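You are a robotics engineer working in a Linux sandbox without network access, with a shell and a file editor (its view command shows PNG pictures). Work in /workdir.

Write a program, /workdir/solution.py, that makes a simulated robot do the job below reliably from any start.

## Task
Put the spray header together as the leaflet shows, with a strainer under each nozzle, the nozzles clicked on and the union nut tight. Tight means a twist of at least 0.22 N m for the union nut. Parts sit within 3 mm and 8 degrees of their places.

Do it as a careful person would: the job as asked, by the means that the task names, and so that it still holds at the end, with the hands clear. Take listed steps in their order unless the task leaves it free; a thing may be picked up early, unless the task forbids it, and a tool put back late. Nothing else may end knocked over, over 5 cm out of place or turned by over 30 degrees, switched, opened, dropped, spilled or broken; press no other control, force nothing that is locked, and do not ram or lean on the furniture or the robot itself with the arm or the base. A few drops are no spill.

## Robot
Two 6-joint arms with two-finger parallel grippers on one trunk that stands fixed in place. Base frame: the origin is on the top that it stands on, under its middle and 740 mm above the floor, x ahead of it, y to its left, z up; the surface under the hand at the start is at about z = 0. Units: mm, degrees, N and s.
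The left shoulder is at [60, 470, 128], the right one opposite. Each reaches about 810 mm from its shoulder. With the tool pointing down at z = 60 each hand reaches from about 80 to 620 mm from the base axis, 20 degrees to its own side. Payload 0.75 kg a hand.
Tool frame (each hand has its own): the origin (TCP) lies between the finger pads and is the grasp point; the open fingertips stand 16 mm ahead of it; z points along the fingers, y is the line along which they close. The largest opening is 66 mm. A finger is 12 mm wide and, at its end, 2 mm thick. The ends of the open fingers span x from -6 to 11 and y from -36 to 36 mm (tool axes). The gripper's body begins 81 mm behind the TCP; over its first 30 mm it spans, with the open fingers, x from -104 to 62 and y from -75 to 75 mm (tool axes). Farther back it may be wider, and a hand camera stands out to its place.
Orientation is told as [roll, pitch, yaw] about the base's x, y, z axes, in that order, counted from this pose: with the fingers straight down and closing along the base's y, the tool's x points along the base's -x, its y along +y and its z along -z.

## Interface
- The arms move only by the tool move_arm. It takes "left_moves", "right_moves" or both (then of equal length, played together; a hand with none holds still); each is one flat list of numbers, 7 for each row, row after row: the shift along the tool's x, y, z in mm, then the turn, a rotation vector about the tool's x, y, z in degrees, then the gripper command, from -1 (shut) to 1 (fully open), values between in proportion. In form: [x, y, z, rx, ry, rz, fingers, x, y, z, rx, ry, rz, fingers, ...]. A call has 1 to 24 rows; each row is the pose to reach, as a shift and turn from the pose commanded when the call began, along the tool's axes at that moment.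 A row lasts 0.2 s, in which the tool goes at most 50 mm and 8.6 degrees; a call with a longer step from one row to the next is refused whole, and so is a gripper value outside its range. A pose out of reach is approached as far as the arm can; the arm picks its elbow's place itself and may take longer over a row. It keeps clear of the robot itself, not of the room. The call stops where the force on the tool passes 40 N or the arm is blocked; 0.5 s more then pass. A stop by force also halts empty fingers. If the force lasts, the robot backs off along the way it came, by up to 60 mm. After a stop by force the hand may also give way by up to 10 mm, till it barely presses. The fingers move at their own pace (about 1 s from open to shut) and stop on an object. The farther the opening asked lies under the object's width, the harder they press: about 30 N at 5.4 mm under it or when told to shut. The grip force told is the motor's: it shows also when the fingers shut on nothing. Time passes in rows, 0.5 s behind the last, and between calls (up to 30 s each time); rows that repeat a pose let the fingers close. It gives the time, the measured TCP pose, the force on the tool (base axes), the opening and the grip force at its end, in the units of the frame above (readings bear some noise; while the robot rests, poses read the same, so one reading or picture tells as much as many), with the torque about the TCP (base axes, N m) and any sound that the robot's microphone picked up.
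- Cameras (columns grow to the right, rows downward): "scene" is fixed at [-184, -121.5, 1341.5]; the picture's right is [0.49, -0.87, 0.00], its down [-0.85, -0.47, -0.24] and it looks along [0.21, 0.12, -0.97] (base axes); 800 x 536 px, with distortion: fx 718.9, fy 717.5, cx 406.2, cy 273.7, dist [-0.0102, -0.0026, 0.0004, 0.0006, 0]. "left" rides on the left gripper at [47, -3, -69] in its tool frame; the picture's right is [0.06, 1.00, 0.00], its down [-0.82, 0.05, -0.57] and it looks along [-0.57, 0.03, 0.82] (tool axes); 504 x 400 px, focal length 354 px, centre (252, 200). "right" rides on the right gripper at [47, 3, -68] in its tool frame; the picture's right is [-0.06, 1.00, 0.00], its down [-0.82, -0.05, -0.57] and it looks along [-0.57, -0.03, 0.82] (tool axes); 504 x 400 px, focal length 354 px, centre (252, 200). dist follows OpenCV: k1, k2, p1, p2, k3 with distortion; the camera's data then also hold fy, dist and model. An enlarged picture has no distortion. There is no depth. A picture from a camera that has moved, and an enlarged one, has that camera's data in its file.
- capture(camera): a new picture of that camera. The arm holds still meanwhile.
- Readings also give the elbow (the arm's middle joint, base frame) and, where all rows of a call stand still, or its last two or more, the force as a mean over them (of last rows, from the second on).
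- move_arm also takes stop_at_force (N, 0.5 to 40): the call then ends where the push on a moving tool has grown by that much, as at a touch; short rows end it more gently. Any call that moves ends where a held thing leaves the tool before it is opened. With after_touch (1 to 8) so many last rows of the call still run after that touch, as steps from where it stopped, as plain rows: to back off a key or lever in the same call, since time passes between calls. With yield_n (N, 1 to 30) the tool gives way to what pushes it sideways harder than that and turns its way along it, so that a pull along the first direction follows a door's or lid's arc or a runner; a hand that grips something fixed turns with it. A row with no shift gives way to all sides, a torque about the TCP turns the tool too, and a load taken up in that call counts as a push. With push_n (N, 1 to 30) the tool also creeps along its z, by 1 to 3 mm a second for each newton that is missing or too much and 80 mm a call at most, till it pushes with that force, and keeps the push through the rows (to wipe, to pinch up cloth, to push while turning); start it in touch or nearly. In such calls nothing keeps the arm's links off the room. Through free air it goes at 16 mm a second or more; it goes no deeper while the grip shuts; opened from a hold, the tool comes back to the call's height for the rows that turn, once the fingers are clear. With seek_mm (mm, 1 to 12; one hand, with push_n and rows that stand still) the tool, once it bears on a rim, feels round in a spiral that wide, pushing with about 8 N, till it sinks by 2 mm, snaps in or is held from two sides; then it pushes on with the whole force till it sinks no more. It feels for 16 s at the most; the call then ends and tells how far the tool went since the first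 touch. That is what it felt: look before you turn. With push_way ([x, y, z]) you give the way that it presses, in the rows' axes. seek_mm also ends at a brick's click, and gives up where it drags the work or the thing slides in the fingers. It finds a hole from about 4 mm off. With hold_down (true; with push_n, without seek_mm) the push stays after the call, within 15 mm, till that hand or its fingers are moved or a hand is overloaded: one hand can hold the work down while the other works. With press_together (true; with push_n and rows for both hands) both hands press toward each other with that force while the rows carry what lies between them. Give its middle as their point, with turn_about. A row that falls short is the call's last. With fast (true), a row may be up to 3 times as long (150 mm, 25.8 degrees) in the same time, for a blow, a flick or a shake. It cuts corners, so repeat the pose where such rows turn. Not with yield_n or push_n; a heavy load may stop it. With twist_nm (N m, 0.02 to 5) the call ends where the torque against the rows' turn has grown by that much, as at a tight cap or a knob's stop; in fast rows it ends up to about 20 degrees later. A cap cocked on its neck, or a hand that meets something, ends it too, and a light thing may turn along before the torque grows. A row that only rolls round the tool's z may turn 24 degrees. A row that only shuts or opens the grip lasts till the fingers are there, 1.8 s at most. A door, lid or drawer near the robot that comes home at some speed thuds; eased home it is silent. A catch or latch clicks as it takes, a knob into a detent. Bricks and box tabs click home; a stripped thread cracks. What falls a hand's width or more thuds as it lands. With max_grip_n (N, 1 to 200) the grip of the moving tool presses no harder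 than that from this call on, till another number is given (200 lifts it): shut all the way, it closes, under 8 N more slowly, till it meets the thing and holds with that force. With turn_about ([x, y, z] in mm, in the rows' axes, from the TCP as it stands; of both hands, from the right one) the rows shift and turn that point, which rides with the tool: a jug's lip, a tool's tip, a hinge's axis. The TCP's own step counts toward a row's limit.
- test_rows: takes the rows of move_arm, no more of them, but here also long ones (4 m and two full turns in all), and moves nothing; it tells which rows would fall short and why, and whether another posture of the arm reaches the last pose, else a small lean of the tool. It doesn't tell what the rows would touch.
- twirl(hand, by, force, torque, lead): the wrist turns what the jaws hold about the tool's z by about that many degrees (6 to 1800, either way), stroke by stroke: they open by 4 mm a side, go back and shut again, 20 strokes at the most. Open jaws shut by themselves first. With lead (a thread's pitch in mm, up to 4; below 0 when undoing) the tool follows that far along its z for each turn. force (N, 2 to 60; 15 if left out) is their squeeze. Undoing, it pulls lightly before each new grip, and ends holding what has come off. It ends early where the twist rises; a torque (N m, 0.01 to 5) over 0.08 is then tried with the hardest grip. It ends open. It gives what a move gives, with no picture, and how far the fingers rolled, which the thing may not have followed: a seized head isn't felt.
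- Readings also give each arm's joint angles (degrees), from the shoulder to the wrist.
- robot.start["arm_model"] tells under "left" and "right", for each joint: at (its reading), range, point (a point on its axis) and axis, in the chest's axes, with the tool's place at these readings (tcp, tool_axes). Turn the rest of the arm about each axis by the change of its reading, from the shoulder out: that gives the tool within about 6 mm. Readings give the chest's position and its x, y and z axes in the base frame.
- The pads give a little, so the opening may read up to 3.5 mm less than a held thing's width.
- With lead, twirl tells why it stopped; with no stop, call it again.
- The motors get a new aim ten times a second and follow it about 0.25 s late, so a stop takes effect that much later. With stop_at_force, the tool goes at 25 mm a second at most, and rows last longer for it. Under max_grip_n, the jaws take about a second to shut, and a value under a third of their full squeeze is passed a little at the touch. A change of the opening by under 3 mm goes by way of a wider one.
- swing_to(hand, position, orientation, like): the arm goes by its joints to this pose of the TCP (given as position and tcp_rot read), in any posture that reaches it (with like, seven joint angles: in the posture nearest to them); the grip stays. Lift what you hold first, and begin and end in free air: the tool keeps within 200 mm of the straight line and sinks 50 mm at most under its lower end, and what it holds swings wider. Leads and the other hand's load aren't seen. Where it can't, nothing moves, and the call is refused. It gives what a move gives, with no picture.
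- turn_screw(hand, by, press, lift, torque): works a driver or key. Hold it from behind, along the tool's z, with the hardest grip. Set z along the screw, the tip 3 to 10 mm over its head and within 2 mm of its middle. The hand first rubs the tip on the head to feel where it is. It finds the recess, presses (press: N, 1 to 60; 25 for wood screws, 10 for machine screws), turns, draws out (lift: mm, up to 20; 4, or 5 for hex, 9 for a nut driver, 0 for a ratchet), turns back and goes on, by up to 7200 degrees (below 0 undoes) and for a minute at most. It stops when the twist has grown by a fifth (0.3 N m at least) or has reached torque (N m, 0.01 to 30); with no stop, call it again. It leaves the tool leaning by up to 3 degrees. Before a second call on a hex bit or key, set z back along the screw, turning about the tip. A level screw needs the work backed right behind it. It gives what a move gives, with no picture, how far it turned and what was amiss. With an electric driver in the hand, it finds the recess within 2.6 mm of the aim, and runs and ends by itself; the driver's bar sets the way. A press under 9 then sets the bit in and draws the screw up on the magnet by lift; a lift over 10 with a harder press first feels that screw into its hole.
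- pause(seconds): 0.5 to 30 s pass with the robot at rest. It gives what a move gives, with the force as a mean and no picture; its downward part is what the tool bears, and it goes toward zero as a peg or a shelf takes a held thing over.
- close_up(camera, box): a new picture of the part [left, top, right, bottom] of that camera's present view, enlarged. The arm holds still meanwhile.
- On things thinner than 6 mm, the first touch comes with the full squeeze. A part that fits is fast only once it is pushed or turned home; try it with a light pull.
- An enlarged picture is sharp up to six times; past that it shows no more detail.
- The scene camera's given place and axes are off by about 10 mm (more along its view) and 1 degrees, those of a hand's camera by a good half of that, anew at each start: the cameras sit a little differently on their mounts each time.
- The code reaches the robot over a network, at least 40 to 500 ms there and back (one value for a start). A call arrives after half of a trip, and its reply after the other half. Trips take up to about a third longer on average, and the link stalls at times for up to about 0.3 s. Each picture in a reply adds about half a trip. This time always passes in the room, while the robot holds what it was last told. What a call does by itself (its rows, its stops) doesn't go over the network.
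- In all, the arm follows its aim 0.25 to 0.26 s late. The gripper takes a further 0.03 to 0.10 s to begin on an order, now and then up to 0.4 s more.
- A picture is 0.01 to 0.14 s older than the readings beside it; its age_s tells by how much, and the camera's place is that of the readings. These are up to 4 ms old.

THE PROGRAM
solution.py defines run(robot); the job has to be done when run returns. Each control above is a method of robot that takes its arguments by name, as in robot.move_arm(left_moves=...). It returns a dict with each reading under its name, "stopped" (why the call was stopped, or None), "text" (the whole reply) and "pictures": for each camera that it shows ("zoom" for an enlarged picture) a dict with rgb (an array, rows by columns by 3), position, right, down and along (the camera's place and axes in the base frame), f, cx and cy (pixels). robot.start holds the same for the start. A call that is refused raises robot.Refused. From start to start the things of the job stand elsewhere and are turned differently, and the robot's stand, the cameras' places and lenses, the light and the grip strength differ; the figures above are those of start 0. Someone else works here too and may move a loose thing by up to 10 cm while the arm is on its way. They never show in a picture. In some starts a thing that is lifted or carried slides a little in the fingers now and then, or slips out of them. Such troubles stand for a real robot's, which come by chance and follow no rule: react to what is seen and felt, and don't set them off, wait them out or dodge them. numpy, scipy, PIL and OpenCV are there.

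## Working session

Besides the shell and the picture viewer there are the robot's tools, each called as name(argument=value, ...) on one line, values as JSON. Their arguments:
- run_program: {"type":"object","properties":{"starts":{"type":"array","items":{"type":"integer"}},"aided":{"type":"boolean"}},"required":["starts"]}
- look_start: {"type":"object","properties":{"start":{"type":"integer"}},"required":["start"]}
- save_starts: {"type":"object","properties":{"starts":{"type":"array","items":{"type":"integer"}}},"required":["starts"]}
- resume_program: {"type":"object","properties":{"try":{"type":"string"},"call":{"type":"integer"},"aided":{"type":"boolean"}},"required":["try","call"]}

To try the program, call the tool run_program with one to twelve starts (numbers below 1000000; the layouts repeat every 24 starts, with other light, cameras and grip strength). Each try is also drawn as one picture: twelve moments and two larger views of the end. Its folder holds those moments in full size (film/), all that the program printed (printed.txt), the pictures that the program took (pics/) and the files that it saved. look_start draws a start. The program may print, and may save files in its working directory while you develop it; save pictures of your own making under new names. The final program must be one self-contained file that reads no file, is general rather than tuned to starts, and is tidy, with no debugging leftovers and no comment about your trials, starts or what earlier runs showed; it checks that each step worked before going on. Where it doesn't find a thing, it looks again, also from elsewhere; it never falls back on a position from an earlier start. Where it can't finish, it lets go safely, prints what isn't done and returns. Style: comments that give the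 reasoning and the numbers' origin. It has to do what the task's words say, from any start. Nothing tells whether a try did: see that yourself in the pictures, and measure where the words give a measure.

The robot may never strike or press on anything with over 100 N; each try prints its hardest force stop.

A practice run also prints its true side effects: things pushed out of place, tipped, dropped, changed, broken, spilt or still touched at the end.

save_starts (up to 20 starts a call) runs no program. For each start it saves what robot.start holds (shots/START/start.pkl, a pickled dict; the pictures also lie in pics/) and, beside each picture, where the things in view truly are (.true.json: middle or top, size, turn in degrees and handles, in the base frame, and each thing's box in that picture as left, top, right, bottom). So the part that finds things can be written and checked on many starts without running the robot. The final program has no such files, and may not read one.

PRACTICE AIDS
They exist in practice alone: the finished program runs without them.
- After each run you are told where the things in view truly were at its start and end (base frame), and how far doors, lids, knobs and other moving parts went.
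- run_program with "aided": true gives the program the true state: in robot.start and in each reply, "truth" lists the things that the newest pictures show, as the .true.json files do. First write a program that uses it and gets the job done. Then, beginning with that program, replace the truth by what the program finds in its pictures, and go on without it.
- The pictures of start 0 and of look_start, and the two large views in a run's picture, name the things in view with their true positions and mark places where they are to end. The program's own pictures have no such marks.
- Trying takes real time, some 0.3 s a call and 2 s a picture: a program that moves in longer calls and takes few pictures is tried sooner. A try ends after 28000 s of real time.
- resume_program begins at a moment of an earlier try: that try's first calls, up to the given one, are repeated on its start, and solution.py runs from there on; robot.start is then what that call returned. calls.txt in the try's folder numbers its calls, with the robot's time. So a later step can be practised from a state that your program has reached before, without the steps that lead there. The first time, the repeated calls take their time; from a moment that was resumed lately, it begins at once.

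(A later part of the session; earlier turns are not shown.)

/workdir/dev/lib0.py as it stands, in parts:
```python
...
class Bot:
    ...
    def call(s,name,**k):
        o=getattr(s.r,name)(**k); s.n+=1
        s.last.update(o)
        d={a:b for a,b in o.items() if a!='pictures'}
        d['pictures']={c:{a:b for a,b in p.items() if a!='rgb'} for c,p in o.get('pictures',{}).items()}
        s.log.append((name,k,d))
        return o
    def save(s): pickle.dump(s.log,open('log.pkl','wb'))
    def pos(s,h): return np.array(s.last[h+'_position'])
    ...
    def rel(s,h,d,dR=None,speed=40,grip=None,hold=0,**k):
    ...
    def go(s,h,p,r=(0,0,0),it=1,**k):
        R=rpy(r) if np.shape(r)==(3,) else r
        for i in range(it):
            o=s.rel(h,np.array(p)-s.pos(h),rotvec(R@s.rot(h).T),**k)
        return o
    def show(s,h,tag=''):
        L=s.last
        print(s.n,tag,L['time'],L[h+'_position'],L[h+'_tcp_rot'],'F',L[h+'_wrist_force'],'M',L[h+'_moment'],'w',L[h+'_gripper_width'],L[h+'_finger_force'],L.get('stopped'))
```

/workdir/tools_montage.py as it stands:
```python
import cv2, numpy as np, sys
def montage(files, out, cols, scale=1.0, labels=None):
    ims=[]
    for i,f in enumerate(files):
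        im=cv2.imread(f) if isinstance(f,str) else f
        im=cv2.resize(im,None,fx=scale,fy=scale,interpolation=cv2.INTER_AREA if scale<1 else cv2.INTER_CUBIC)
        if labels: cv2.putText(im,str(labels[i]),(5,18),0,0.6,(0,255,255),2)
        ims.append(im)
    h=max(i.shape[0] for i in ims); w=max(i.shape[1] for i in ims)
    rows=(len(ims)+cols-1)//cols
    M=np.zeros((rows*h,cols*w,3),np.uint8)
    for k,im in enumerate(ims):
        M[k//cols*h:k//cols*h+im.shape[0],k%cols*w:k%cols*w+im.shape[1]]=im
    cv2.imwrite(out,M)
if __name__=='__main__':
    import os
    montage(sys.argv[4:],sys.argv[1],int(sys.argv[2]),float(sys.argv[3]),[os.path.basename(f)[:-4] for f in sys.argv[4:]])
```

View /workdir/tmp/m0.png

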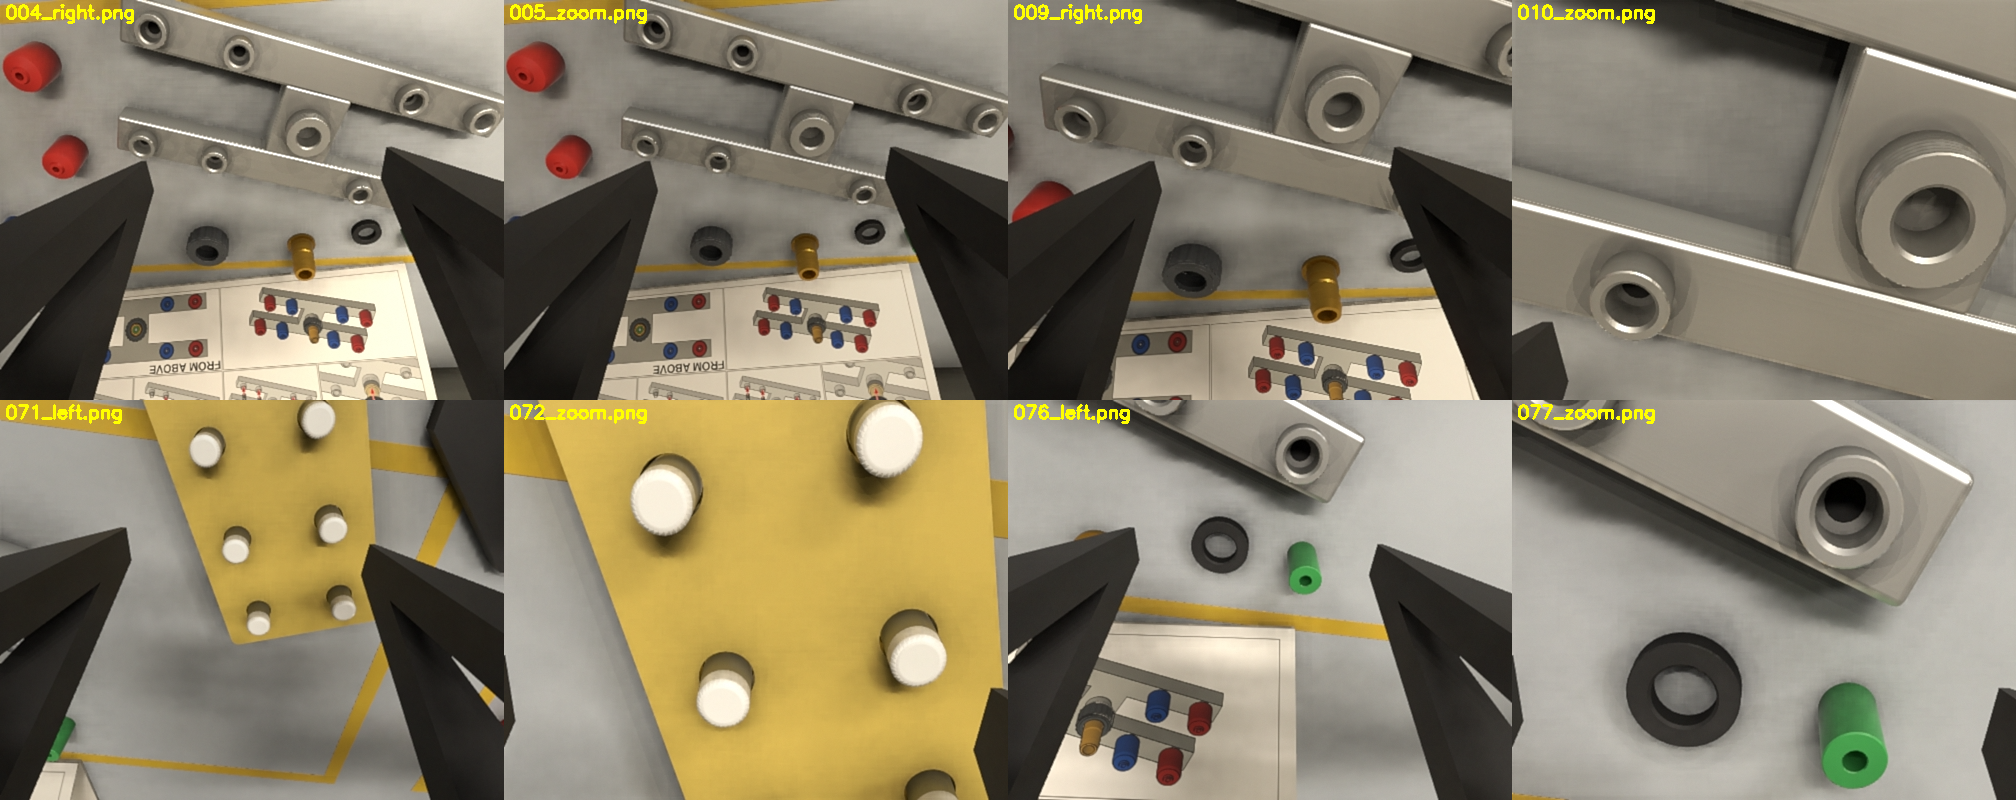

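```bash
cd /workdir; cat > dev/kin.py <<'E'
import numpy as np
from scipy.spatial.transform import Rotation as Rot
R0=np.diag([-1.,1.,-1.])
def rpy(r): return Rot.from_euler('xyz',r,degrees=True).as_matrix()@R0
IDX=[0,1,3,4,5,6]
class Kin:
    def __init__(s,m,chest):
        s.at=np.array(m['at'])[IDX]; s.pt=np.array(m['point'])[IDX]+chest; s.ax=np.array(m['axis'])[IDX]; s.ax/=np.linalg.norm(s.ax,axis=1)[:,None]
        s.p=np.array(m['tcp'])+chest; A=np.array(m['tool_axes']).T; u,_,v=np.linalg.svd(A); s.R=u@v
    def fk(s,q,jac=False):
        R=np.eye(3); t=np.zeros(3); P=[];A=[]
        for i in range(6):
            P.append(R@s.pt[i]+t); A.append(R@s.ax[i])
            Ri=Rot.from_rotvec(s.ax[i]*np.radians(q[i]-s.at[i])).as_matrix()
            t=R@(s.pt[i]-Ri@s.pt[i])+t; R=R@Ri
        p=R@s.p+t; R=R@s.R
        if jac:
            J=np.array([np.r_[np.cross(a,p-o),a] for a,o in zip(A,P)]).T
            return p,R,J
        return p,R
    def ik(s,p,R,q):
        q=np.array(q,float)
        for i in range(30):
            p1,R1,J=s.fk(q,True)
            e=np.r_[p-p1,Rot.from_matrix(R@R1.T).as_rotvec()]
            d=np.degrees(np.linalg.solve(J,e)); q+=d*min(1,15/max(abs(d).max(),1e-9))
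            if abs(d).max()<1e-4: break
        return q
E
cat > dev/a1.py <<'E'
import pickle,sys; sys.path.insert(0,'dev')
from kin import *
np.set_printoptions(precision=2,suppress=True,linewidth=200)
L=pickle.load(open(sys.argv[1]+'/log.pkl','rb'))
s=L[0][2]
for h in ('right','left'):
    K=Kin(s['arm_model'][h],np.array([0,0,128.]))
    Cp=np.array(s[h+'_position']); CR=rpy(s[h+'_tcp_rot'])
    for n,(name,k,o) in enumerate(L):
        if name=='move_arm' and h+'_moves' in k:
            r=np.array(k[h+'_moves'][-7:]); Cp=Cp+CR@r[:3]; CR=CR@Rot.from_rotvec(r[3:6],degrees=True).as_matrix()
            q=np.array(o[h+'_joint angles'])[IDX]
            p,R,J=K.fk(q,True)
            qm=K.ik(np.array(o[h+'_position']),rpy(o[h+'_tcp_rot']),q)
            qc=K.ik(Cp,CR,q)
            J[:3]/=1000
            tau=J.T@np.r_[o[h+'_wrist_force'],o[h+'_moment']]
            print(n,'fkerr',p-o[h+'_position'],'C-p',Cp-o[h+'_position'],'qc-q',qc-qm,'tau',tau,'qc',qc[:3])
E
python3 dev/a1.py runs/005_start0
```

```text
1 fkerr [-0.07  0.02  0.09] C-p [-0.8 -2.1  3.6] qc-q [-0.   -1.04  0.86 -0.01 -0.58 -0.  ] tau [ 0.27 -0.28 -2.7   0.18 -1.93 -0.02] qc [67.46 16.84 72.8 ]
2 fkerr [-0.17 -0.23  0.22] C-p [ 0.58  1.96 -0.55] qc-q [-0.11  0.69 -1.06  0.19  0.49  0.02] tau [-0.28  1.25  3.21 -0.04  2.32  0.  ] qc [82.15 30.6  50.21]
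3 fkerr [-0.55  0.12  0.1 ] C-p [ 0.97  1.75 -1.17] qc-q [-0.34  0.83 -1.19  0.67  0.66 -0.03] tau [0.08 1.66 3.51 0.03 2.48 0.05] qc [81.91 32.55 47.8 ]
6 fkerr [-0.11 -0.26 -0.24] C-p [-0.12 -0.75 -6.6 ] qc-q [-0.17  0.65  0.14  0.41  0.04 -0.49] tau [-0.1  -1.5  -0.97 -0.1   0.03  0.  ] qc [75.2  34.77 59.56]
7 fkerr [-0.25 -0.02  0.24] C-p [ 0.34 -1.11 -6.37] qc-q [-0.13  0.37  0.58  0.16 -0.39 -0.55] tau [ 0.02 -1.59 -1.13  0.02 -0.06  0.01] qc [75.25 34.76 60.47]
10 fkerr [-0.15 -0.11 -0.58] C-p [ 1.54 -0.8  -5.78] qc-q [-0.25  0.51  0.23  0.16 -0.18 -0.56] tau [ 0.06 -0.38  0.21 -0.01  0.43  0.02] qc [75.14 34.83 60.36]
11 fkerr [ 0.2  -0.16 -0.38] C-p [ 1.14 -0.4  -5.58] qc-q [-0.2   0.58  0.07  0.16 -0.09 -0.51] tau [ 0.08 -1.52 -0.87 -0.03  0.12  0.02] qc [75.03 34.89 60.24]
12 fkerr [-0.33 -0.09 -0.18] C-p [ 0.74 -0.09 -5.39] qc-q [-0.15  0.54  0.1   0.19 -0.18 -0.37] tau [ 0.   -1.25 -0.79 -0.01  0.06 -0.01] qc [74.93 34.96 60.13]
13 fkerr [-0.54 -0.01  0.02] C-p [ 1.54  0.01 -4.29] qc-q [-0.21  0.49 -0.02  0.12 -0.12 -0.42] tau [-0.05 -0.72  0.26 -0.05  0.7   0.03] qc [74.82 35.02 60.02]
14 fkerr [-0.07 -0.14  0.12] C-p [ 2.14  0.11 -4.2 ] qc-q [-0.27  0.55 -0.15  0.11 -0.06 -0.48] tau [-0.2   0.03  1.23 -0.09  1.09  0.02] qc [74.71 35.09 59.9 ]
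15 fkerr [-0.51 -0.01 -0.29] C-p [ 1.84  0.52 -2.8 ] qc-q [-0.24  0.52 -0.36  0.14  0.09 -0.44] tau [-0.42  0.3   2.32 -0.16  1.86  0.02] qc [74.61 35.16 59.79]
16 fkerr [-0.07 -0.28 -0.29] C-p [ 1.54  0.72 -2.8 ] qc-q [-0.2   0.55 -0.41  0.14  0.11 -0.41] tau [-0.27  0.74  2.32 -0.12  1.68  0.04] qc [74.5  35.22 59.67]
17 fkerr [-0.6  -0.11 -0.39] C-p [ 1.14  1.12 -2.91] qc-q [-0.14  0.62 -0.52  0.14  0.15 -0.35] tau [0.22 0.34 2.   0.07 1.57 0.02] qc [74.4  35.29 59.55]
18 fkerr [-0.6  -0.11 -0.39] C-p [ 0.14  1.12 -2.9 ] qc-q [-0.04  0.55 -0.4   0.14  0.09 -0.25] tau [ 0.06  0.31  2.21  0.01  1.83 -0.  ] qc [74.5  35.22 59.67]
19 fkerr [-0.7  -0.21 -0.29] C-p [-0.96  1.02 -2.8 ] qc-q [ 0.08  0.45 -0.25  0.14  0.04 -0.13] tau [ 0.12  0.46  2.18  0.02  1.68 -0.  ] qc [74.61 35.16 59.79]
20 fkerr [-0.49  0.17  0.23] C-p [-1.86  1.01 -2.8 ] qc-q [ 0.17  0.39 -0.14  0.15 -0.   -0.04] tau [ 0.66  0.49  2.22  0.21  1.69 -0.02] qc [74.71 35.09 59.9 ]
21 fkerr [0.11 0.07 0.53] C-p [-2.26  0.91 -2.49] qc-q [ 0.21  0.34 -0.1   0.15  0.01  0.  ] tau [-0.38 -0.44  0.33 -0.15  0.56 -0.04] qc [74.82 35.02 60.02]
22 fkerr [-0.24  0.02 -0.37] C-p [-1.86  0.41 -2.49] qc-q [ 0.15  0.24  0.06  0.15 -0.06 -0.06] tau [-0.28 -0.97 -1.29 -0.12 -0.57 -0.01] qc [74.93 34.96 60.13]
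23 fkerr [-0.31  0.17 -0.39] C-p [-1.96  0.7  -1.98] qc-q [ 0.15  0.13  0.16  0.2  -0.23 -0.06] tau [-0.08 -1.15 -2.02 -0.07 -1.17 -0.04] qc [75.03 34.89 60.24]
24 fkerr [-0.45 -0.25 -0.6 ] C-p [-1.26  0.2  -1.68] qc-q [ 0.06  0.05  0.24  0.2  -0.24 -0.15] tau [-0.41 -1.48 -1.76 -0.21 -0.69 -0.02] qc [75.14 34.83 60.36]
25 fkerr [-0.35 -0.15 -0.5 ] C-p [-2.16  0.3  -1.58] qc-q [ 0.16  0.01  0.28  0.2  -0.24 -0.05] tau [-0.47 -1.24 -1.82 -0.2  -0.87 -0.01] qc [75.25 34.77 60.47]
26 fkerr [-0.43 -0.12 -0.4 ] C-p [-1.36  1.1  -1.48] qc-q [ 0.1   0.25 -0.15  0.2  -0.05 -0.11] tau [-0.23 -0.21 -0.33 -0.13 -0.08 -0.03] qc [75.27 35.   60.05]
27 fkerr [-0.62  0.04 -0.13] C-p [-1.86  1.1  -2.38] qc-q [ 0.16  0.32 -0.11  0.17 -0.07 -0.05] tau [ 0.06  0.95  3.14 -0.03  2.24 -0.03] qc [75.3  35.24 59.63]
28 fkerr [-0.21 -0.06  0.1 ] C-p [-1.57  1.6  -2.28] qc-q [ 0.15  0.46 -0.37  0.17  0.05 -0.06] tau [-0.11  0.95  3.23 -0.05  2.33  0.02] qc [75.33 35.49 59.21]
29 fkerr [ 0.38 -0.33 -0.72] C-p [-1.27  1.2  -2.08] qc-q [ 0.1   0.38 -0.27  0.17  0.03 -0.11] tau [-0.34  1.95  3.95 -0.18  2.46 -0.02] qc [75.36 35.73 58.79]
30 fkerr [ 0.48  0.04 -0.2 ] C-p [-1.27  2.2  -2.08] qc-q [ 0.13  0.63 -0.69  0.17  0.21 -0.08] tau [ 0.3   1.36  3.33  0.08  2.24 -0.03] qc [75.39 35.98 58.36]
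31 fkerr [-0.4   0.11  0.08] C-p [-1.58  1.9  -1.68] qc-q [ 0.15  0.53 -0.6   0.17  0.22 -0.05] tau [-0.22  1.23  3.56 -0.1   2.51  0.01] qc [75.42 36.22 57.92]
32 fkerr [ 0.1  -0.05 -0.18] C-p [-1.28  2.   -1.69] qc-q [ 0.13  0.58 -0.69  0.17  0.25 -0.08] tau [-0.12  0.69  2.96 -0.1   2.24 -0.02] qc [75.44 36.47 57.49]
33 fkerr [ 0.19 -0.06 -0.09] C-p [-1.58  1.5  -1.99] qc-q [ 0.15  0.53 -0.54  0.15  0.26 -0.05] tau [-0.08  1.6   3.93 -0.07  2.68  0.02] qc [75.47 36.72 57.05]
34 fkerr [0.29 0.31 0.43] C-p [-1.58  0.5  -1.98] qc-q [ 0.12  0.28 -0.1   0.15  0.07 -0.08] tau [ 0.19 -1.05 -0.6   0.04 -0.01 -0.03] qc [75.44 36.47 57.49]
35 fkerr [ 0.2  -0.29  0.21] C-p [-1.48 -0.4  -1.68] qc-q [ 0.08 -0.03  0.38  0.17 -0.2  -0.13] tau [-0.02 -1.26 -2.07 -0.07 -1.16 -0.03] qc [75.42 36.22 57.92]
36 fkerr [0.29 0.14 0.31] C-p [-1.47 -1.3  -1.58] qc-q [ 0.05 -0.26  0.76  0.17 -0.35 -0.16] tau [-0.   -1.22 -1.86 -0.   -1.   -0.02] qc [75.39 35.98 58.36]
37 fkerr [ 0.17 -0.38 -0.46] C-p [-0.87 -0.1   3.22] qc-q [ 0.04 -0.58  0.39  0.13 -0.29 -0.16] tau [-0.19 -1.02 -2.97 -0.05 -2.05  0.01] qc [75.36 35.73 58.78]
38 fkerr [ 0.37 -0.16 -0.  ] C-p [-0.47 -0.1   4.31] qc-q [-0.02 -0.74  0.46  0.18 -0.4  -0.23] tau [-0.4  -0.96 -3.08 -0.19 -2.19 -0.03] qc [75.33 35.49 59.21]
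39 fkerr [0.26 0.02 0.37] C-p [-0.46 -0.5   5.7 ] qc-q [-0.01 -0.98  0.61  0.11 -0.43 -0.21] tau [-0.19 -0.84 -3.33 -0.1  -2.47 -0.04] qc [75.3  35.25 59.64]
40 fkerr [ 0.23 -0.34  0.29] C-p [-0.16 -0.6   8.19] qc-q [-0.07 -1.29  0.68  0.19 -0.47 -0.27] tau [-0.19 -1.2  -4.18 -0.06 -3.06  0.03] qc [75.27 35.01 60.06]
41 fkerr [ 0.21 -0.18 -0.1 ] C-p [ 0.14 -0.2   9.07] qc-q [-0.07 -1.31  0.52  0.12 -0.42 -0.26] tau [-0.02 -0.57 -3.81  0.02 -3.04 -0.01] qc [75.25 34.77 60.47]
42 fkerr [ 0.1  -0.37 -0.7 ] C-p [ 0.14 -0.02  9.97] qc-q [-0.06 -1.28  0.31  0.12 -0.23 -0.25] tau [-0.04  0.58 -1.33 -0.02 -1.57  0.03] qc [75.25 34.74 60.33]
43 fkerr [ 0.11 -0.33 -0.  ] C-p [ 0.14 -0.04 10.77] qc-q [-0.06 -1.3   0.19  0.12 -0.1  -0.25] tau [-0.02  1.39 -0.19 -0.02 -1.08  0.01] qc [75.25 34.71 60.18]
44 fkerr [0.34 0.28 0.13] C-p [ 0.43  0.83 11.37] qc-q [-0.08 -1.17 -0.16  0.14  0.03 -0.27] tau [ 0.13  1.62  0.23  0.06 -0.83  0.01] qc [75.25 34.69 60.04]
45 fkerr [ 0.25  0.05 -0.26] C-p [ 0.43  0.91 11.97] qc-q [-0.08 -1.16 -0.29  0.14  0.15 -0.27] tau [ 0.07  2.16  0.92  0.04 -0.46 -0.  ] qc [75.25 34.66 59.89]
46 fkerr [ 0.38 -0.14 -0.52] C-p [ 0.63  0.99 12.17] qc-q [-0.1  -1.21 -0.24  0.17  0.05 -0.3 ] tau [-0.35  1.96  0.91 -0.18 -0.36 -0.02] qc [75.25 34.64 59.74]
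47 fkerr [ 0.3  -0.24 -0.01] C-p [ 0.62  1.16 12.77] qc-q [-0.1  -1.18 -0.42  0.17  0.19 -0.29] tau [-0.36  2.15  0.74 -0.13 -0.64  0.04] qc [75.24 34.61 59.6 ]
48 fkerr [ 0.12 -0.14 -0.27] C-p [ 0.42  1.14 12.47] qc-q [-0.08 -1.18 -0.35  0.17  0.13 -0.27] tau [ 0.    2.68  1.08 -0.03 -0.61 -0.02] qc [75.24 34.59 59.45]
49 fkerr [ 0.14 -0.09 -0.25] C-p [ 0.42  1.12 12.97] qc-q [-0.08 -1.2  -0.43  0.17  0.22 -0.27] tau [-0.06  2.25  1.1  -0.04 -0.36 -0.01] qc [75.24 34.56 59.29]
50 fkerr [ 0.44 -0.15  0.25] C-p [ 0.72  1.04 11.57] qc-q [-0.11 -1.17 -0.21  0.17 -0.03 -0.3 ] tau [ 0.11  1.58  0.24  0.05 -0.69 -0.01] qc [75.24 34.59 59.45]
51 fkerr [0.45 0.13 0.46] C-p [ 0.62  0.96 10.27] qc-q [-0.09 -1.08 -0.1   0.14 -0.12 -0.29] tau [ 0.2   1.66  0.1   0.05 -0.77  0.01] qc [75.24 34.61 59.6 ]
52 fkerr [ 0.45 -0.07  0.26] C-p [0.63 0.79 9.07] qc-q [-0.1  -1.1   0.16  0.14 -0.36 -0.29] tau [-0.38  0.73 -1.1  -0.13 -1.25  0.05] qc [75.25 34.64 59.74]
53 fkerr [ 0.13 -0.23 -0.05] C-p [0.23 0.31 7.77] qc-q [-0.05 -1.05  0.32  0.09 -0.38 -0.24] tau [ 0.05  0.6  -1.1   0.04 -1.17  0.01] qc [75.25 34.66 59.89]
54 fkerr [ 0.1  -0.58 -0.52] C-p [0.23 0.13 7.87] qc-q [-0.08 -0.99  0.2   0.16 -0.2  -0.38] tau [ 0.06 -0.53 -3.39 -0.02 -2.66 -0.05] qc [75.25 34.69 60.04]
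55 fkerr [ 0.18 -0.34 -0.63] C-p [0.24 0.05 6.77] qc-q [-0.08 -0.99  0.41  0.16 -0.41 -0.39] tau [-0.03 -0.35 -2.12 -0.02 -1.61  0.  ] qc [75.25 34.71 60.19]
56 fkerr [ 0.18 -0.37  0.26] C-p [ 0.14 -0.34  5.77] qc-q [-0.08 -0.98  0.59  0.13 -0.5  -0.38] tau [-0.48 -0.62 -2.61 -0.17 -1.91  0.02] qc [75.25 34.74 60.34]
57 fkerr [0.13 0.2  0.4 ] C-p [-0.06 -0.32  5.97] qc-q [-0.04 -0.91  0.43  0.11 -0.32 -0.34] tau [-0.32 -1.26 -3.37 -0.14 -2.27  0.04] qc [75.25 34.76 60.48]
58 fkerr [-0.18  0.27  0.32] C-p [-2.41 -1.19  0.34] qc-q [ 0.46 -0.09  0.01 -0.39  0.67  0.13] tau [-0.01 -0.5  -2.63 -0.   -1.64  0.03] qc [ 48.5  -13.11 109.2 ]
59 fkerr [ 0.01  0.42 -0.11] C-p [-3.08 -0.46 -5.82] qc-q [ 0.38  0.01  1.1   0.27 -0.98  0.55] tau [-0.08 -1.   -1.13 -0.    0.02 -0.01] qc [ 62.52 -10.05 106.54]
60 fkerr [-0.29  0.01  0.05] C-p [-3.41 -0.17 -5.3 ] qc-q [ 0.29  0.01  1.01  0.45 -0.79  0.44] tau [-0.09 -0.5  -1.02 -0.04 -0.16 -0.01] qc [ 62.97 -10.05 107.67]
61 fkerr [-0.01  0.19 -0.39] C-p [-1.72  0.32 -3.37] qc-q [-0.18  0.07  0.66  0.64 -0.8  -0.25] tau [-0.12 -0.1  -1.63 -0.13 -0.89 -0.03] qc [ 65.64 -27.32 142.34]
62 fkerr [-0.03 -0.04 -0.06] C-p [-0.51 -0.26 -1.7 ] qc-q [-0.25  0.07  0.31  0.44 -0.52 -0.23] tau [ 0.1  -0.14 -1.32  0.03 -0.54  0.01] qc [ 64.6  -27.54 142.21]
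65 fkerr [-0.13  0.17 -0.39] C-p [ 0.73 -1.29  1.64] qc-q [-0.06 -0.   -0.33  0.19  0.1  -0.23] tau [ 0.38  0.73  2.51  0.12  1.28 -0.04] qc [52.89 12.05 99.66]
66 fkerr [ 0.61  0.18 -0.05] C-p [-0.78 -0.57  0.95] qc-q [ 0.06 -0.3   0.23  0.17 -0.31 -0.2 ] tau [-0.26  0.87  2.84 -0.05  1.4   0.02] qc [53.07 12.   99.03]
```

```bash
cd /workdir; cat > dev/e2.py <<'E'
def zoom_at(b,cam,P,half,pic):
    v=np.array(P)-pic['position']; z=v@pic['along']
    u=pic['cx']+pic['f']*(v@pic['right'])/z; w=pic['cy']+pic['f']*(v@pic['down'])/z
    H,W=pic['rgb'].shape[:2]
    hh=half*H/W
    u=np.clip(u,half,W-half); w=np.clip(w,hh,H-hh)
    return b.call('close_up',camera=cam,box=[float(u-half),float(w-hh),float(u+half),float(w+hh)])
def run(robot):
    b=Bot(robot)
    sc=robot.start['pictures']['scene']
    b.go('right',[250,-300,250]); 
    zoom_at(b,'scene',[203,62,20],110,sc)
    h='left'
    # side views, the camera looking nearly level
    b.go(h,[200,300,250]); 
    def view(h,P,yaw,pitch,dist,half=84):
        R=Rot.from_euler('z',yaw,degrees=True).as_matrix()@Rot.from_euler('y',pitch,degrees=True).as_matrix()@R0
        along=R@np.array([-.57,0,.82])
        p=np.array(P)-along*dist
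        b.go(h,[p[0],p[1],max(p[2]+60,b.pos(h)[2])],R); b.go(h,p,R); b.show(h)
        pic=b.call('capture',camera=h)['pictures'][h]
        zoom_at(b,h,P,half,pic)
        b.rel(h,[0,0,70])
    view('left',[337,173,14],-45,-15,110,100)
    view('left',[336,129,4],-45,-15,110,100)
    view('left',[200,308,20],0,-15,110,70)
    view('left',[203,62,35],-70,-15,130,80)
    view('left',[203,62,35],-70,25,90,80)
    view('left',[280,166,35],-70,25,80,60)
    view('left',[280,166,35],-70,-15,120,60)
    b.go('left',[250,350,250])
    view('right',[352,63,20],45,-15,110,80)
    view('right',[335,-20,10],45,-15,110,100)
    view('right',[335,-20,10],45,25,90,100)
    view('right',[223,-139,17],45,-15,110,80)
    view('right',[223,-139,17],45,25,90,80)
    b.save()
E
cat dev/lib0.py dev/e2.py > solution.py
```

```text
(no output)
```

run_program(starts=[0], aided=true)

```text
start 0: the program ran to its end; ended at 53 s after 64 calls; force stops 0; side effects: none; picture: runs/006_start0/film.png
truly, at the start (base frame, mm): spray header middle [203.0, 62.0, 20.0], turned -108.0 degrees; jet strainer middle [61.0, 302.0, 16.0], turned 111.0 degrees; jet strainer middle [103.0, 318.0, 16.0], turned 111.0 degrees; jet strainer middle [144.0, 333.0, 16.0], turned 111.0 degrees; jet strainer middle [185.0, 349.0, 16.0], turned 111.0 degrees; jet strainer middle [77.0, 261.0, 16.0], turned 111.0 degrees; jet strainer middle [118.0, 277.0, 16.0], turned 111.0 degrees; jet strainer middle [159.0, 292.0, 16.0], turned 111.0 degrees; jet strainer middle [200.0, 308.0, 16.0], turned 111.0 degrees; flow restrictor middle [337.0, 173.0, 14.0], turned 127.0 degrees; sealing washer middle [336.0, 129.0, 4.0], turned 87.0 degrees; hose tail middle [352.0, 63.0, 22.0],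 turned 94.0 degrees; red nozzle middle [148.0, -133.0, 17.0], turned 99.0 degrees; blue nozzle middle [88.0, -191.0, 17.0], turned 85.0 degrees; blue nozzle middle [33.0, -217.0, 17.0], turned 105.0 degrees; red nozzle middle [223.0, -139.0, 17.0], turned 76.0 degrees
truly, at the end (base frame, mm): spray header middle [203.0, 62.0, 20.0], turned -108.0 degrees; jet strainer middle [61.0, 302.0, 16.0], turned 111.0 degrees; jet strainer middle [103.0, 318.0, 16.0], turned 111.0 degrees; jet strainer middle [144.0, 333.0, 16.0], turned 111.0 degrees; jet strainer middle [185.0, 349.0, 16.0], turned 111.0 degrees; jet strainer middle [77.0, 261.0, 16.0], turned 111.0 degrees; jet strainer middle [118.0, 277.0, 16.0], turned 111.0 degrees; jet strainer middle [159.0, 292.0, 16.0], turned 111.0 degrees; jet strainer middle [200.0, 308.0, 16.0], turned 111.0 degrees; flow restrictor middle [337.0, 173.0, 14.0], turned 127.0 degrees; sealing washer middle [336.0, 129.0, 4.0], turned 87.0 degrees; hose tail middle [352.0, 63.0, 22.0], turned 94.0 degrees; red nozzle middle [148.0, -133.0, 17.0], turned 99.0 degrees; blue nozzle middle [88.0, -191.0, 17.0], turned 85.0 degrees; blue nozzle middle [33.0, -217.0, 17.0], turned 105.0 degrees; red nozzle middle [223.0, -139.0, 17.0], turned 76.0 degrees
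5  6.9 [280.8, 227.8, 91.5] [-0.2, -15.8, -44.8] F [0.6, 0.1, 2.2] M [0.03, 0.12, -0.01] w 66.4 0.0 None
10  10.2 [280.7, 182.5, 79.2] [0.0, -15.9, -45.2] F [1.9, -0.8, 3.9] M [0.04, 0.1, 0.04] w 66.4 0.0 None
15  14.3 [116.1, 311.4, 92.8] [-0.2, -15.4, -0.2] F [-0.8, 0.2, 2.4] M [0.11, -0.02, 0.03] w 66.4 0.1 None
20  18.9 [171.5, 152.1, 126.4] [0.0, -15.6, -70.5] F [-0.1, -0.5, 2.9] M [0.14, -0.09, 0.0] w 66.4 0.1 None
25  22.6 [197.1, 73.8, 126.9] [0.0, 24.9, -70.0] F [0.6, -2.6, 3.3] M [0.13, 0.04, 0.02] w 66.4 0.1 None
30  26.2 [275.8, 178.0, 125.5] [0.1, 23.3, -69.9] F [0.7, -0.7, 2.9] M [0.09, 0.14, 0.0] w 66.4 0.0 None
35  30.1 [249.5, 251.7, 116.0] [0.0, -16.0, -70.0] F [1.7, -0.9, 2.8] M [0.13, 0.03, -0.02] w 66.4 0.0 None
41  37.3 [296.6, 3.9, 97.7] [0.1, -15.6, 45.1] F [1.2, 1.3, 3.3] M [-0.18, 0.12, -0.05] w 66.2 0.0 None
46  40.6 [275.2, -78.4, 92.4] [0.7, -16.2, 44.7] F [0.6, 0.8, 3.5] M [-0.15, 0.12, -0.04] w 66.2 0.1 None
51  44.2 [320.0, -30.8, 143.5] [1.0, 17.7, 45.5] F [-6.8, -9.5, -5.5] M [1.84, -1.15, -0.19] w 66.2 0.0 None
56  48.2 [163.9, -197.8, 92.8] [0.2, -15.7, 45.1] F [-0.4, 0.0, 3.6] M [-0.15, 0.03, -0.03] w 66.2 0.0 None
61  51.9 [213.5, -147.0, 110.1] [0.4, 24.7, 44.8] F [1.2, 1.2, 3.2] M [-0.13, 0.15, 0.01] w 66.2 0.1 None
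```

```bash
cd /workdir; d=$(ls -d runs/* | tail -1); cat $d/printed.txt; python3 tools_montage.py tmp/m0.png 4 1.0 $(ls $d/pics/*zoom.png | tail -n +2); cp $d/pics/*zoom.png tmp/; ls $d/pics/*zoom.png
```

```text
5  6.9 [280.8, 227.8, 91.5] [-0.2, -15.8, -44.8] F [0.6, 0.1, 2.2] M [0.03, 0.12, -0.01] w 66.4 0.0 None
10  10.2 [280.7, 182.5, 79.2] [0.0, -15.9, -45.2] F [1.9, -0.8, 3.9] M [0.04, 0.1, 0.04] w 66.4 0.0 None
15  14.3 [116.1, 311.4, 92.8] [-0.2, -15.4, -0.2] F [-0.8, 0.2, 2.4] M [0.11, -0.02, 0.03] w 66.4 0.1 None
20  18.9 [171.5, 152.1, 126.4] [0.0, -15.6, -70.5] F [-0.1, -0.5, 2.9] M [0.14, -0.09, 0.0] w 66.4 0.1 None
25  22.6 [197.1, 73.8, 126.9] [0.0, 24.9, -70.0] F [0.6, -2.6, 3.3] M [0.13, 0.04, 0.02] w 66.4 0.1 None
30  26.2 [275.8, 178.0, 125.5] [0.1, 23.3, -69.9] F [0.7, -0.7, 2.9] M [0.09, 0.14, 0.0] w 66.4 0.0 None
35  30.1 [249.5, 251.7, 116.0] [0.0, -16.0, -70.0] F [1.7, -0.9, 2.8] M [0.13, 0.03, -0.02] w 66.4 0.0 None
41  37.3 [296.6, 3.9, 97.7] [0.1, -15.6, 45.1] F [1.2, 1.3, 3.3] M [-0.18, 0.12, -0.05] w 66.2 0.0 None
46  40.6 [275.2, -78.4, 92.4] [0.7, -16.2, 44.7] F [0.6, 0.8, 3.5] M [-0.15, 0.12, -0.04] w 66.2 0.1 None
51  44.2 [320.0, -30.8, 143.5] [1.0, 17.7, 45.5] F [-6.8, -9.5, -5.5] M [1.84, -1.15, -0.19] w 66.2 0.0 None
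56  48.2 [163.9, -197.8, 92.8] [0.2, -15.7, 45.1] F [-0.4, 0.0, 3.6] M [-0.15, 0.03, -0.03] w 66.2 0.0 None
61  51.9 [213.5, -147.0, 110.1] [0.4, 24.7, 44.8] F [1.2, 1.2, 3.2] M [-0.13, 0.15, 0.01] w 66.2 0.1 None
runs/006_start0/pics/002_zoom.png
runs/006_start0/pics/008_zoom.png
runs/006_start0/pics/013_zoom.png
runs/006_start0/pics/019_zoom.png
runs/006_start0/pics/025_zoom.png
runs/006_start0/pics/031_zoom.png
runs/006_start0/pics/036_zoom.png
runs/006_start0/pics/042_zoom.png
runs/006_start0/pics/049_zoom.png
runs/006_start0/pics/055_zoom.png
runs/006_start0/pics/060_zoom.png
runs/006_start0/pics/066_zoom.png
runs/006_start0/pics/072_zoom.png
```

View /workdir/tmp/m0.png

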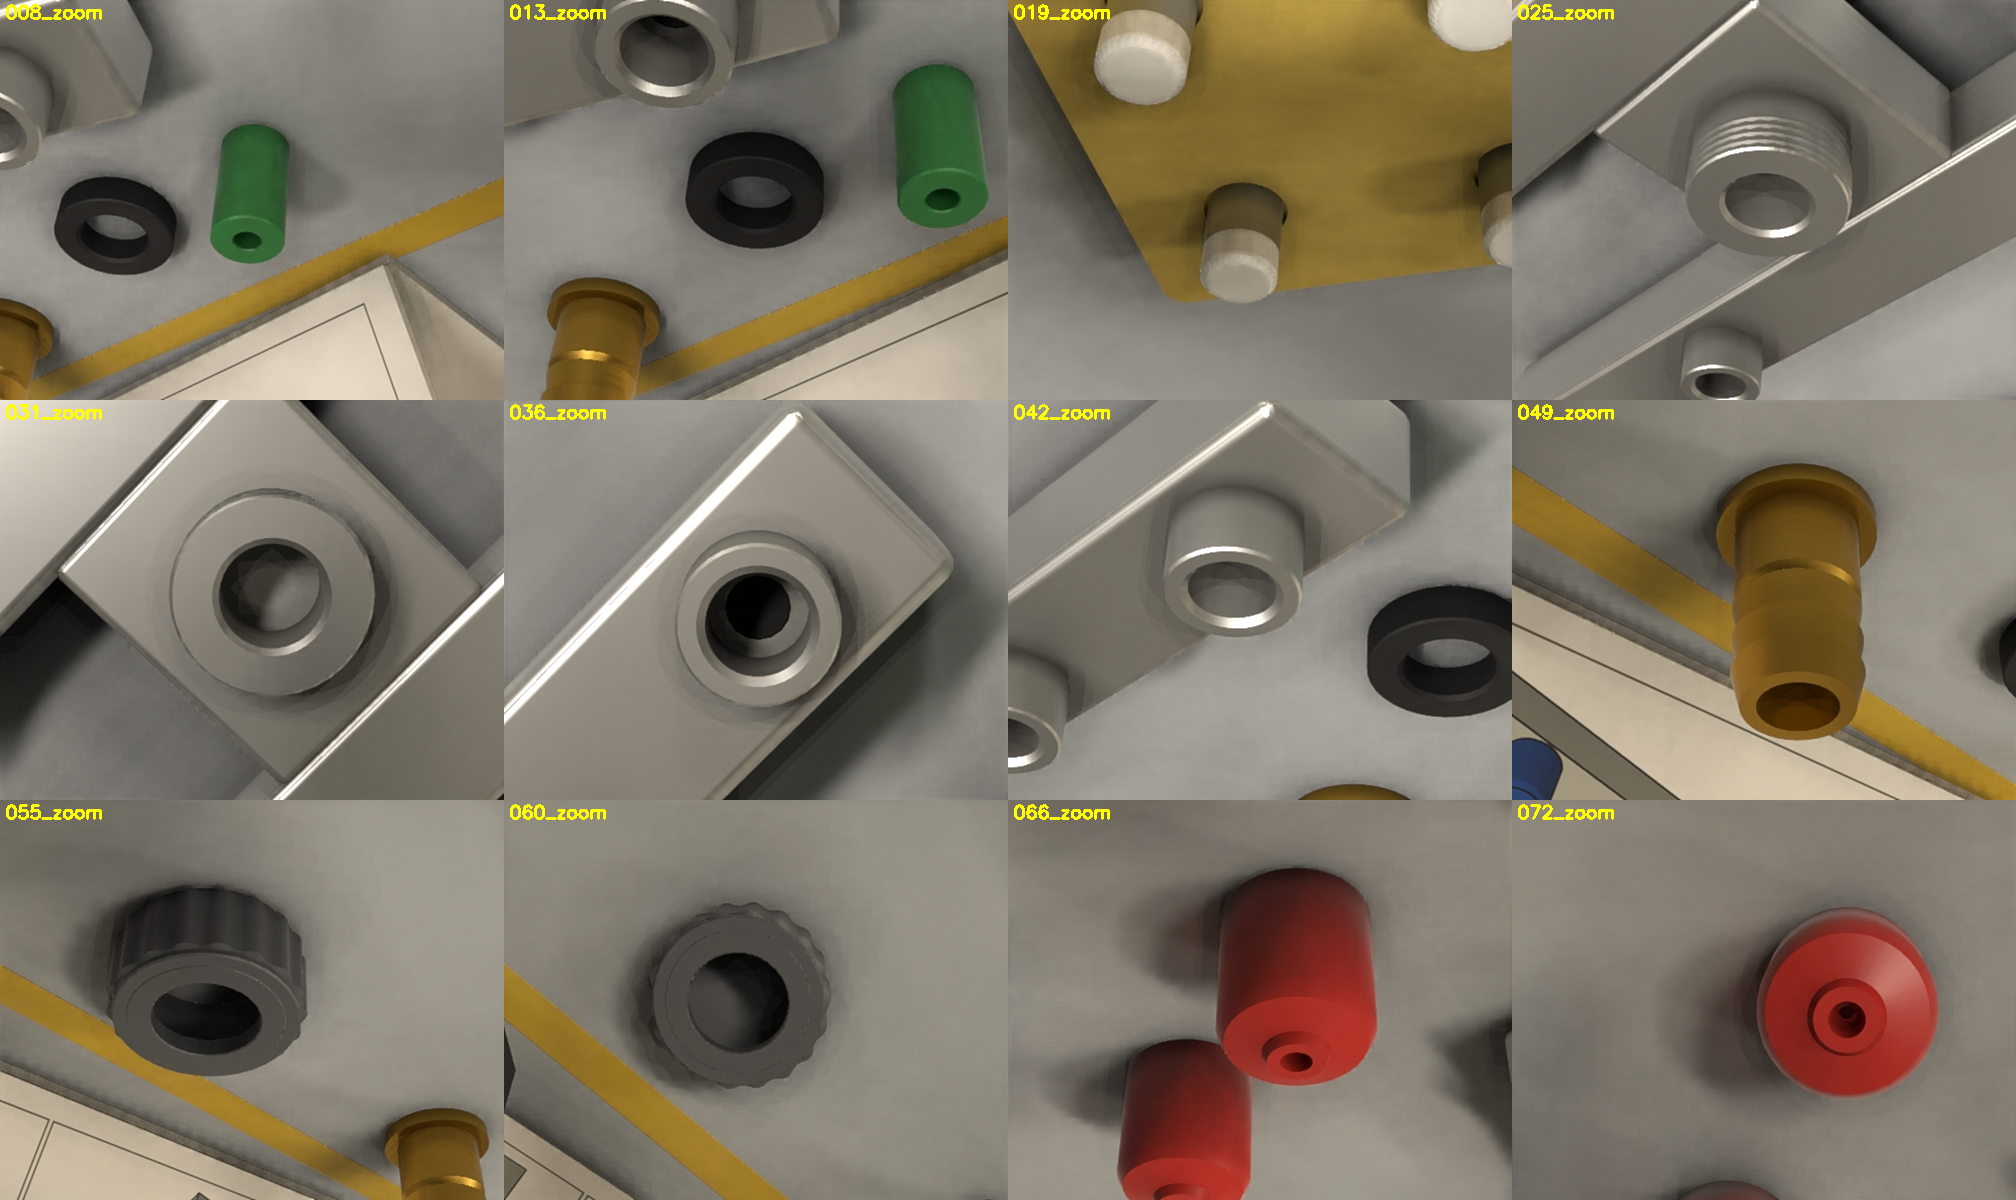

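```bash
cd /workdir; cat > dev/pic.py <<'E'
import json,cv2,numpy as np
def load(f):
    p=json.load(open(f[:-4]+'.json')); p={k:(np.array(v) if isinstance(v,list) else v) for k,v in p.items()}
    p['rgb']=cv2.imread(f)[:,:,::-1].copy(); return p
def proj(p,P):
    v=np.asarray(P,float)-p['position']; z=v@p['along']
    return np.stack([p['cx']+p['f']*(v@p['right'])/z,p['cy']+p.get('fy',p['f'])*(v@p['down'])/z],-1)
def rect(p,c,yaw,z,w,h,s):
    xs=(np.arange(int(w*s))/s-w/2); ys=-(np.arange(int(h*s))/s-h/2)
    X,Y=np.meshgrid(xs,ys); a=np.radians(yaw)
    P=np.stack([c[0]+X*np.cos(a)-Y*np.sin(a),c[1]+X*np.sin(a)+Y*np.cos(a),np.full_like(X,z)],-1)
    uv=proj(p,P).astype(np.float32)
    return cv2.remap(p['rgb'],uv[...,0],uv[...,1],cv2.INTER_CUBIC)
E
python3 -c "
import sys; sys.path.insert(0,'dev')
from pic import *
p=load('runs/006_start0/pics/002_zoom.png')
im=rect(p,(203,62),-108,30,340,180,5.0)[:,:,::-1].copy()
for x in range(0,1700,50): cv2.line(im,(x,0),(x,10),(0,255,255)); 
cv2.imwrite('tmp/m0.png',im)"
```

```text
(no output)
```

View /workdir/tmp/m0.png

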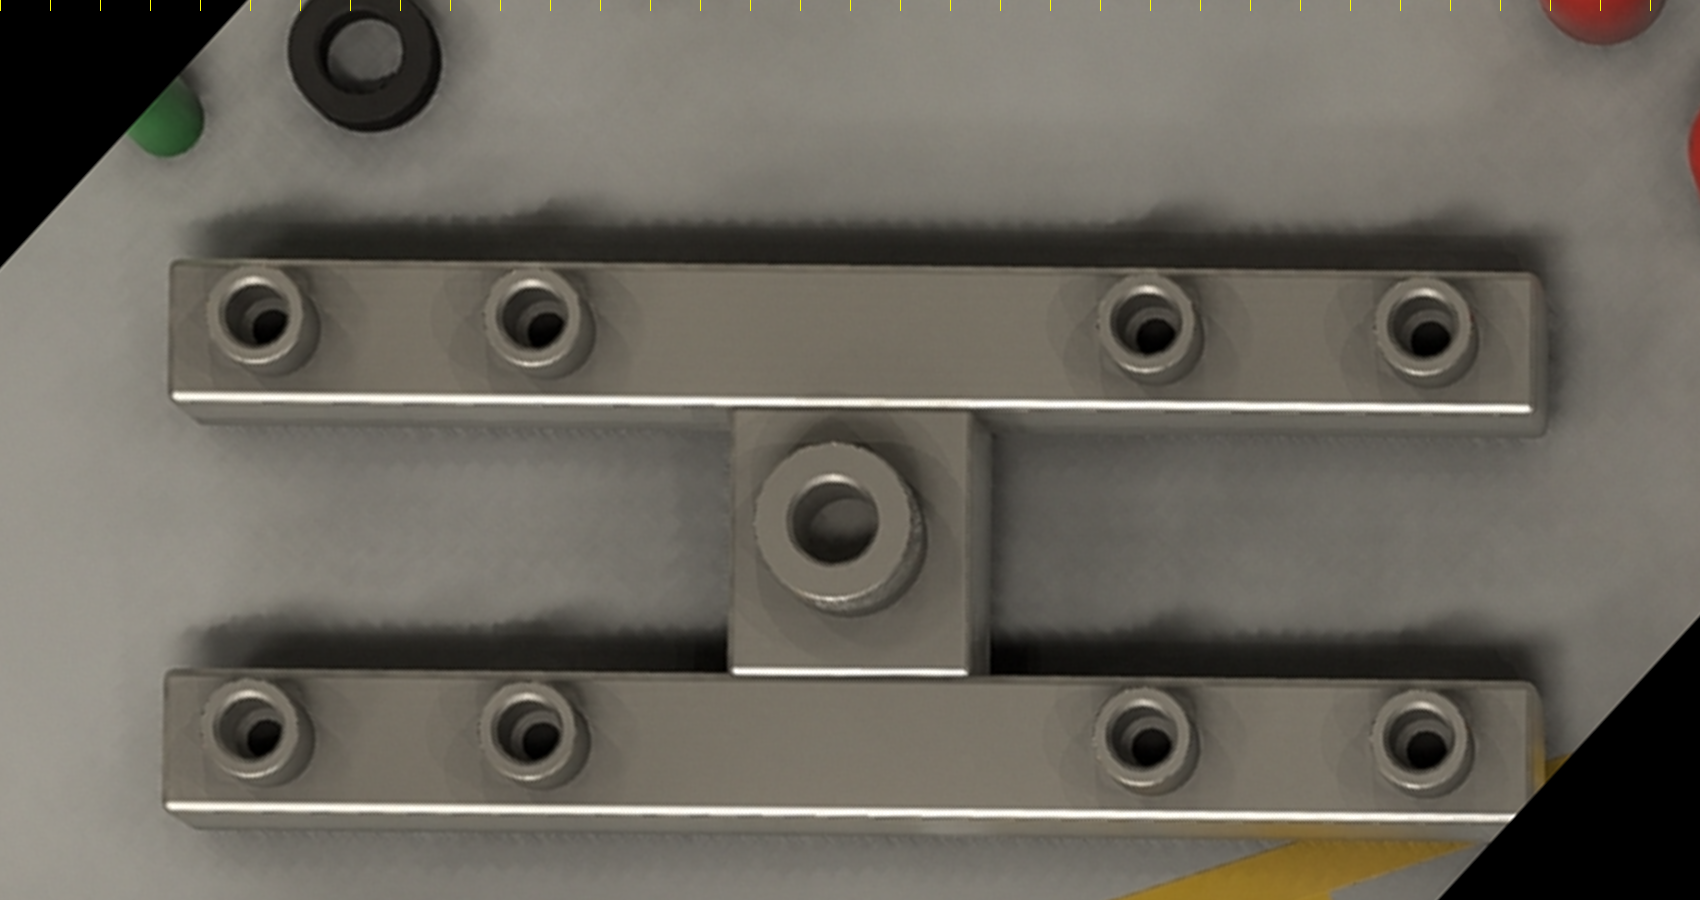

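```bash
cd /workdir; python3 -c "
import json
S=set()
for i in range(24):
    for t in json.load(open(f'shots/{i}/pics/000_scene.true.json'))['things']: S.add((t['name'],tuple(t['size']),tuple(t['foot_top_z'])))
print(S)"
cat > dev/e3.py <<'E'
def run(robot):
    b=Bot(robot)
    rng=np.random.default_rng(1)
    H=[t for t in robot.start['truth'] if t['name']=='spray header'][0]
    c=np.array(H['centre'][:2])
    b.go('right',[280,-330,260]); b.go('left',[280,330,260])
    for h,sg in (('left',1),('right',-1)):
        sh=np.array([60,470*sg])
        for g in (1,0.5,0,-0.5,-1):
            b.rel(h,[0,0,0],grip=g,hold=4); b.call('capture',camera=h)
        b.rel(h,[0,0,0],grip=1,hold=2)
        n=0
        while n<22:
            t=c+rng.uniform([-40,-120],[40,120])
            z=rng.uniform(85,200)
            az=np.degrees(np.arctan2(*(t-sh)[::-1]))
            yaw=np.clip(az+sg*rng.uniform(-40,130),-100,100)
            a=np.radians(yaw)
            p=np.r_[t-np.array([np.cos(a),np.sin(a)])*(z-40)*0.35,z]
            if np.linalg.norm(p[:2]-sh)>540 or np.linalg.norm(p[:2])<140 or p[0]>270: continue
            n+=1
            r=[rng.uniform(-6,6),rng.uniform(-6,6),yaw]
            if abs(yaw-b.last[h+'_tcp_rot'][2])>150: b.go(h,b.pos(h),[0,0,0])
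            b.go(h,p,r); b.show(h); b.call('capture',camera=h)
        b.go(h,[c[0]-30,c[1]+sg*60,110],[0,0,0])
        for ax in range(3):
            for st in (8,8,-3,-5,-8,-8,3,5):
                d=np.zeros(3); d[ax]=st
                b.rel(h,d); b.call('capture',camera=h)
        b.go(h,[280,330*sg,260])
    b.save()
E
cat dev/lib0.py dev/e3.py > solution.py
```

```text
{('spray header', (280.0, 114.0, 40.0), (0.0, 40.0)), ('hose tail', (30.0, 30.0, 43.0), (0.0, 43.0)), ('red nozzle', (28.0, 28.0, 33.0), (0.0, 33.0)), ('jet strainer', (12.0, 12.0, 24.0), (4.0, 28.0)), ('flow restrictor', (16.0, 16.0, 28.0), (0.0, 28.0)), ('blue nozzle', (28.0, 28.0, 33.0), (0.0, 33.0)), ('sealing washer', (30.0, 30.0, 8.0), (0.0, 8.0))}
```

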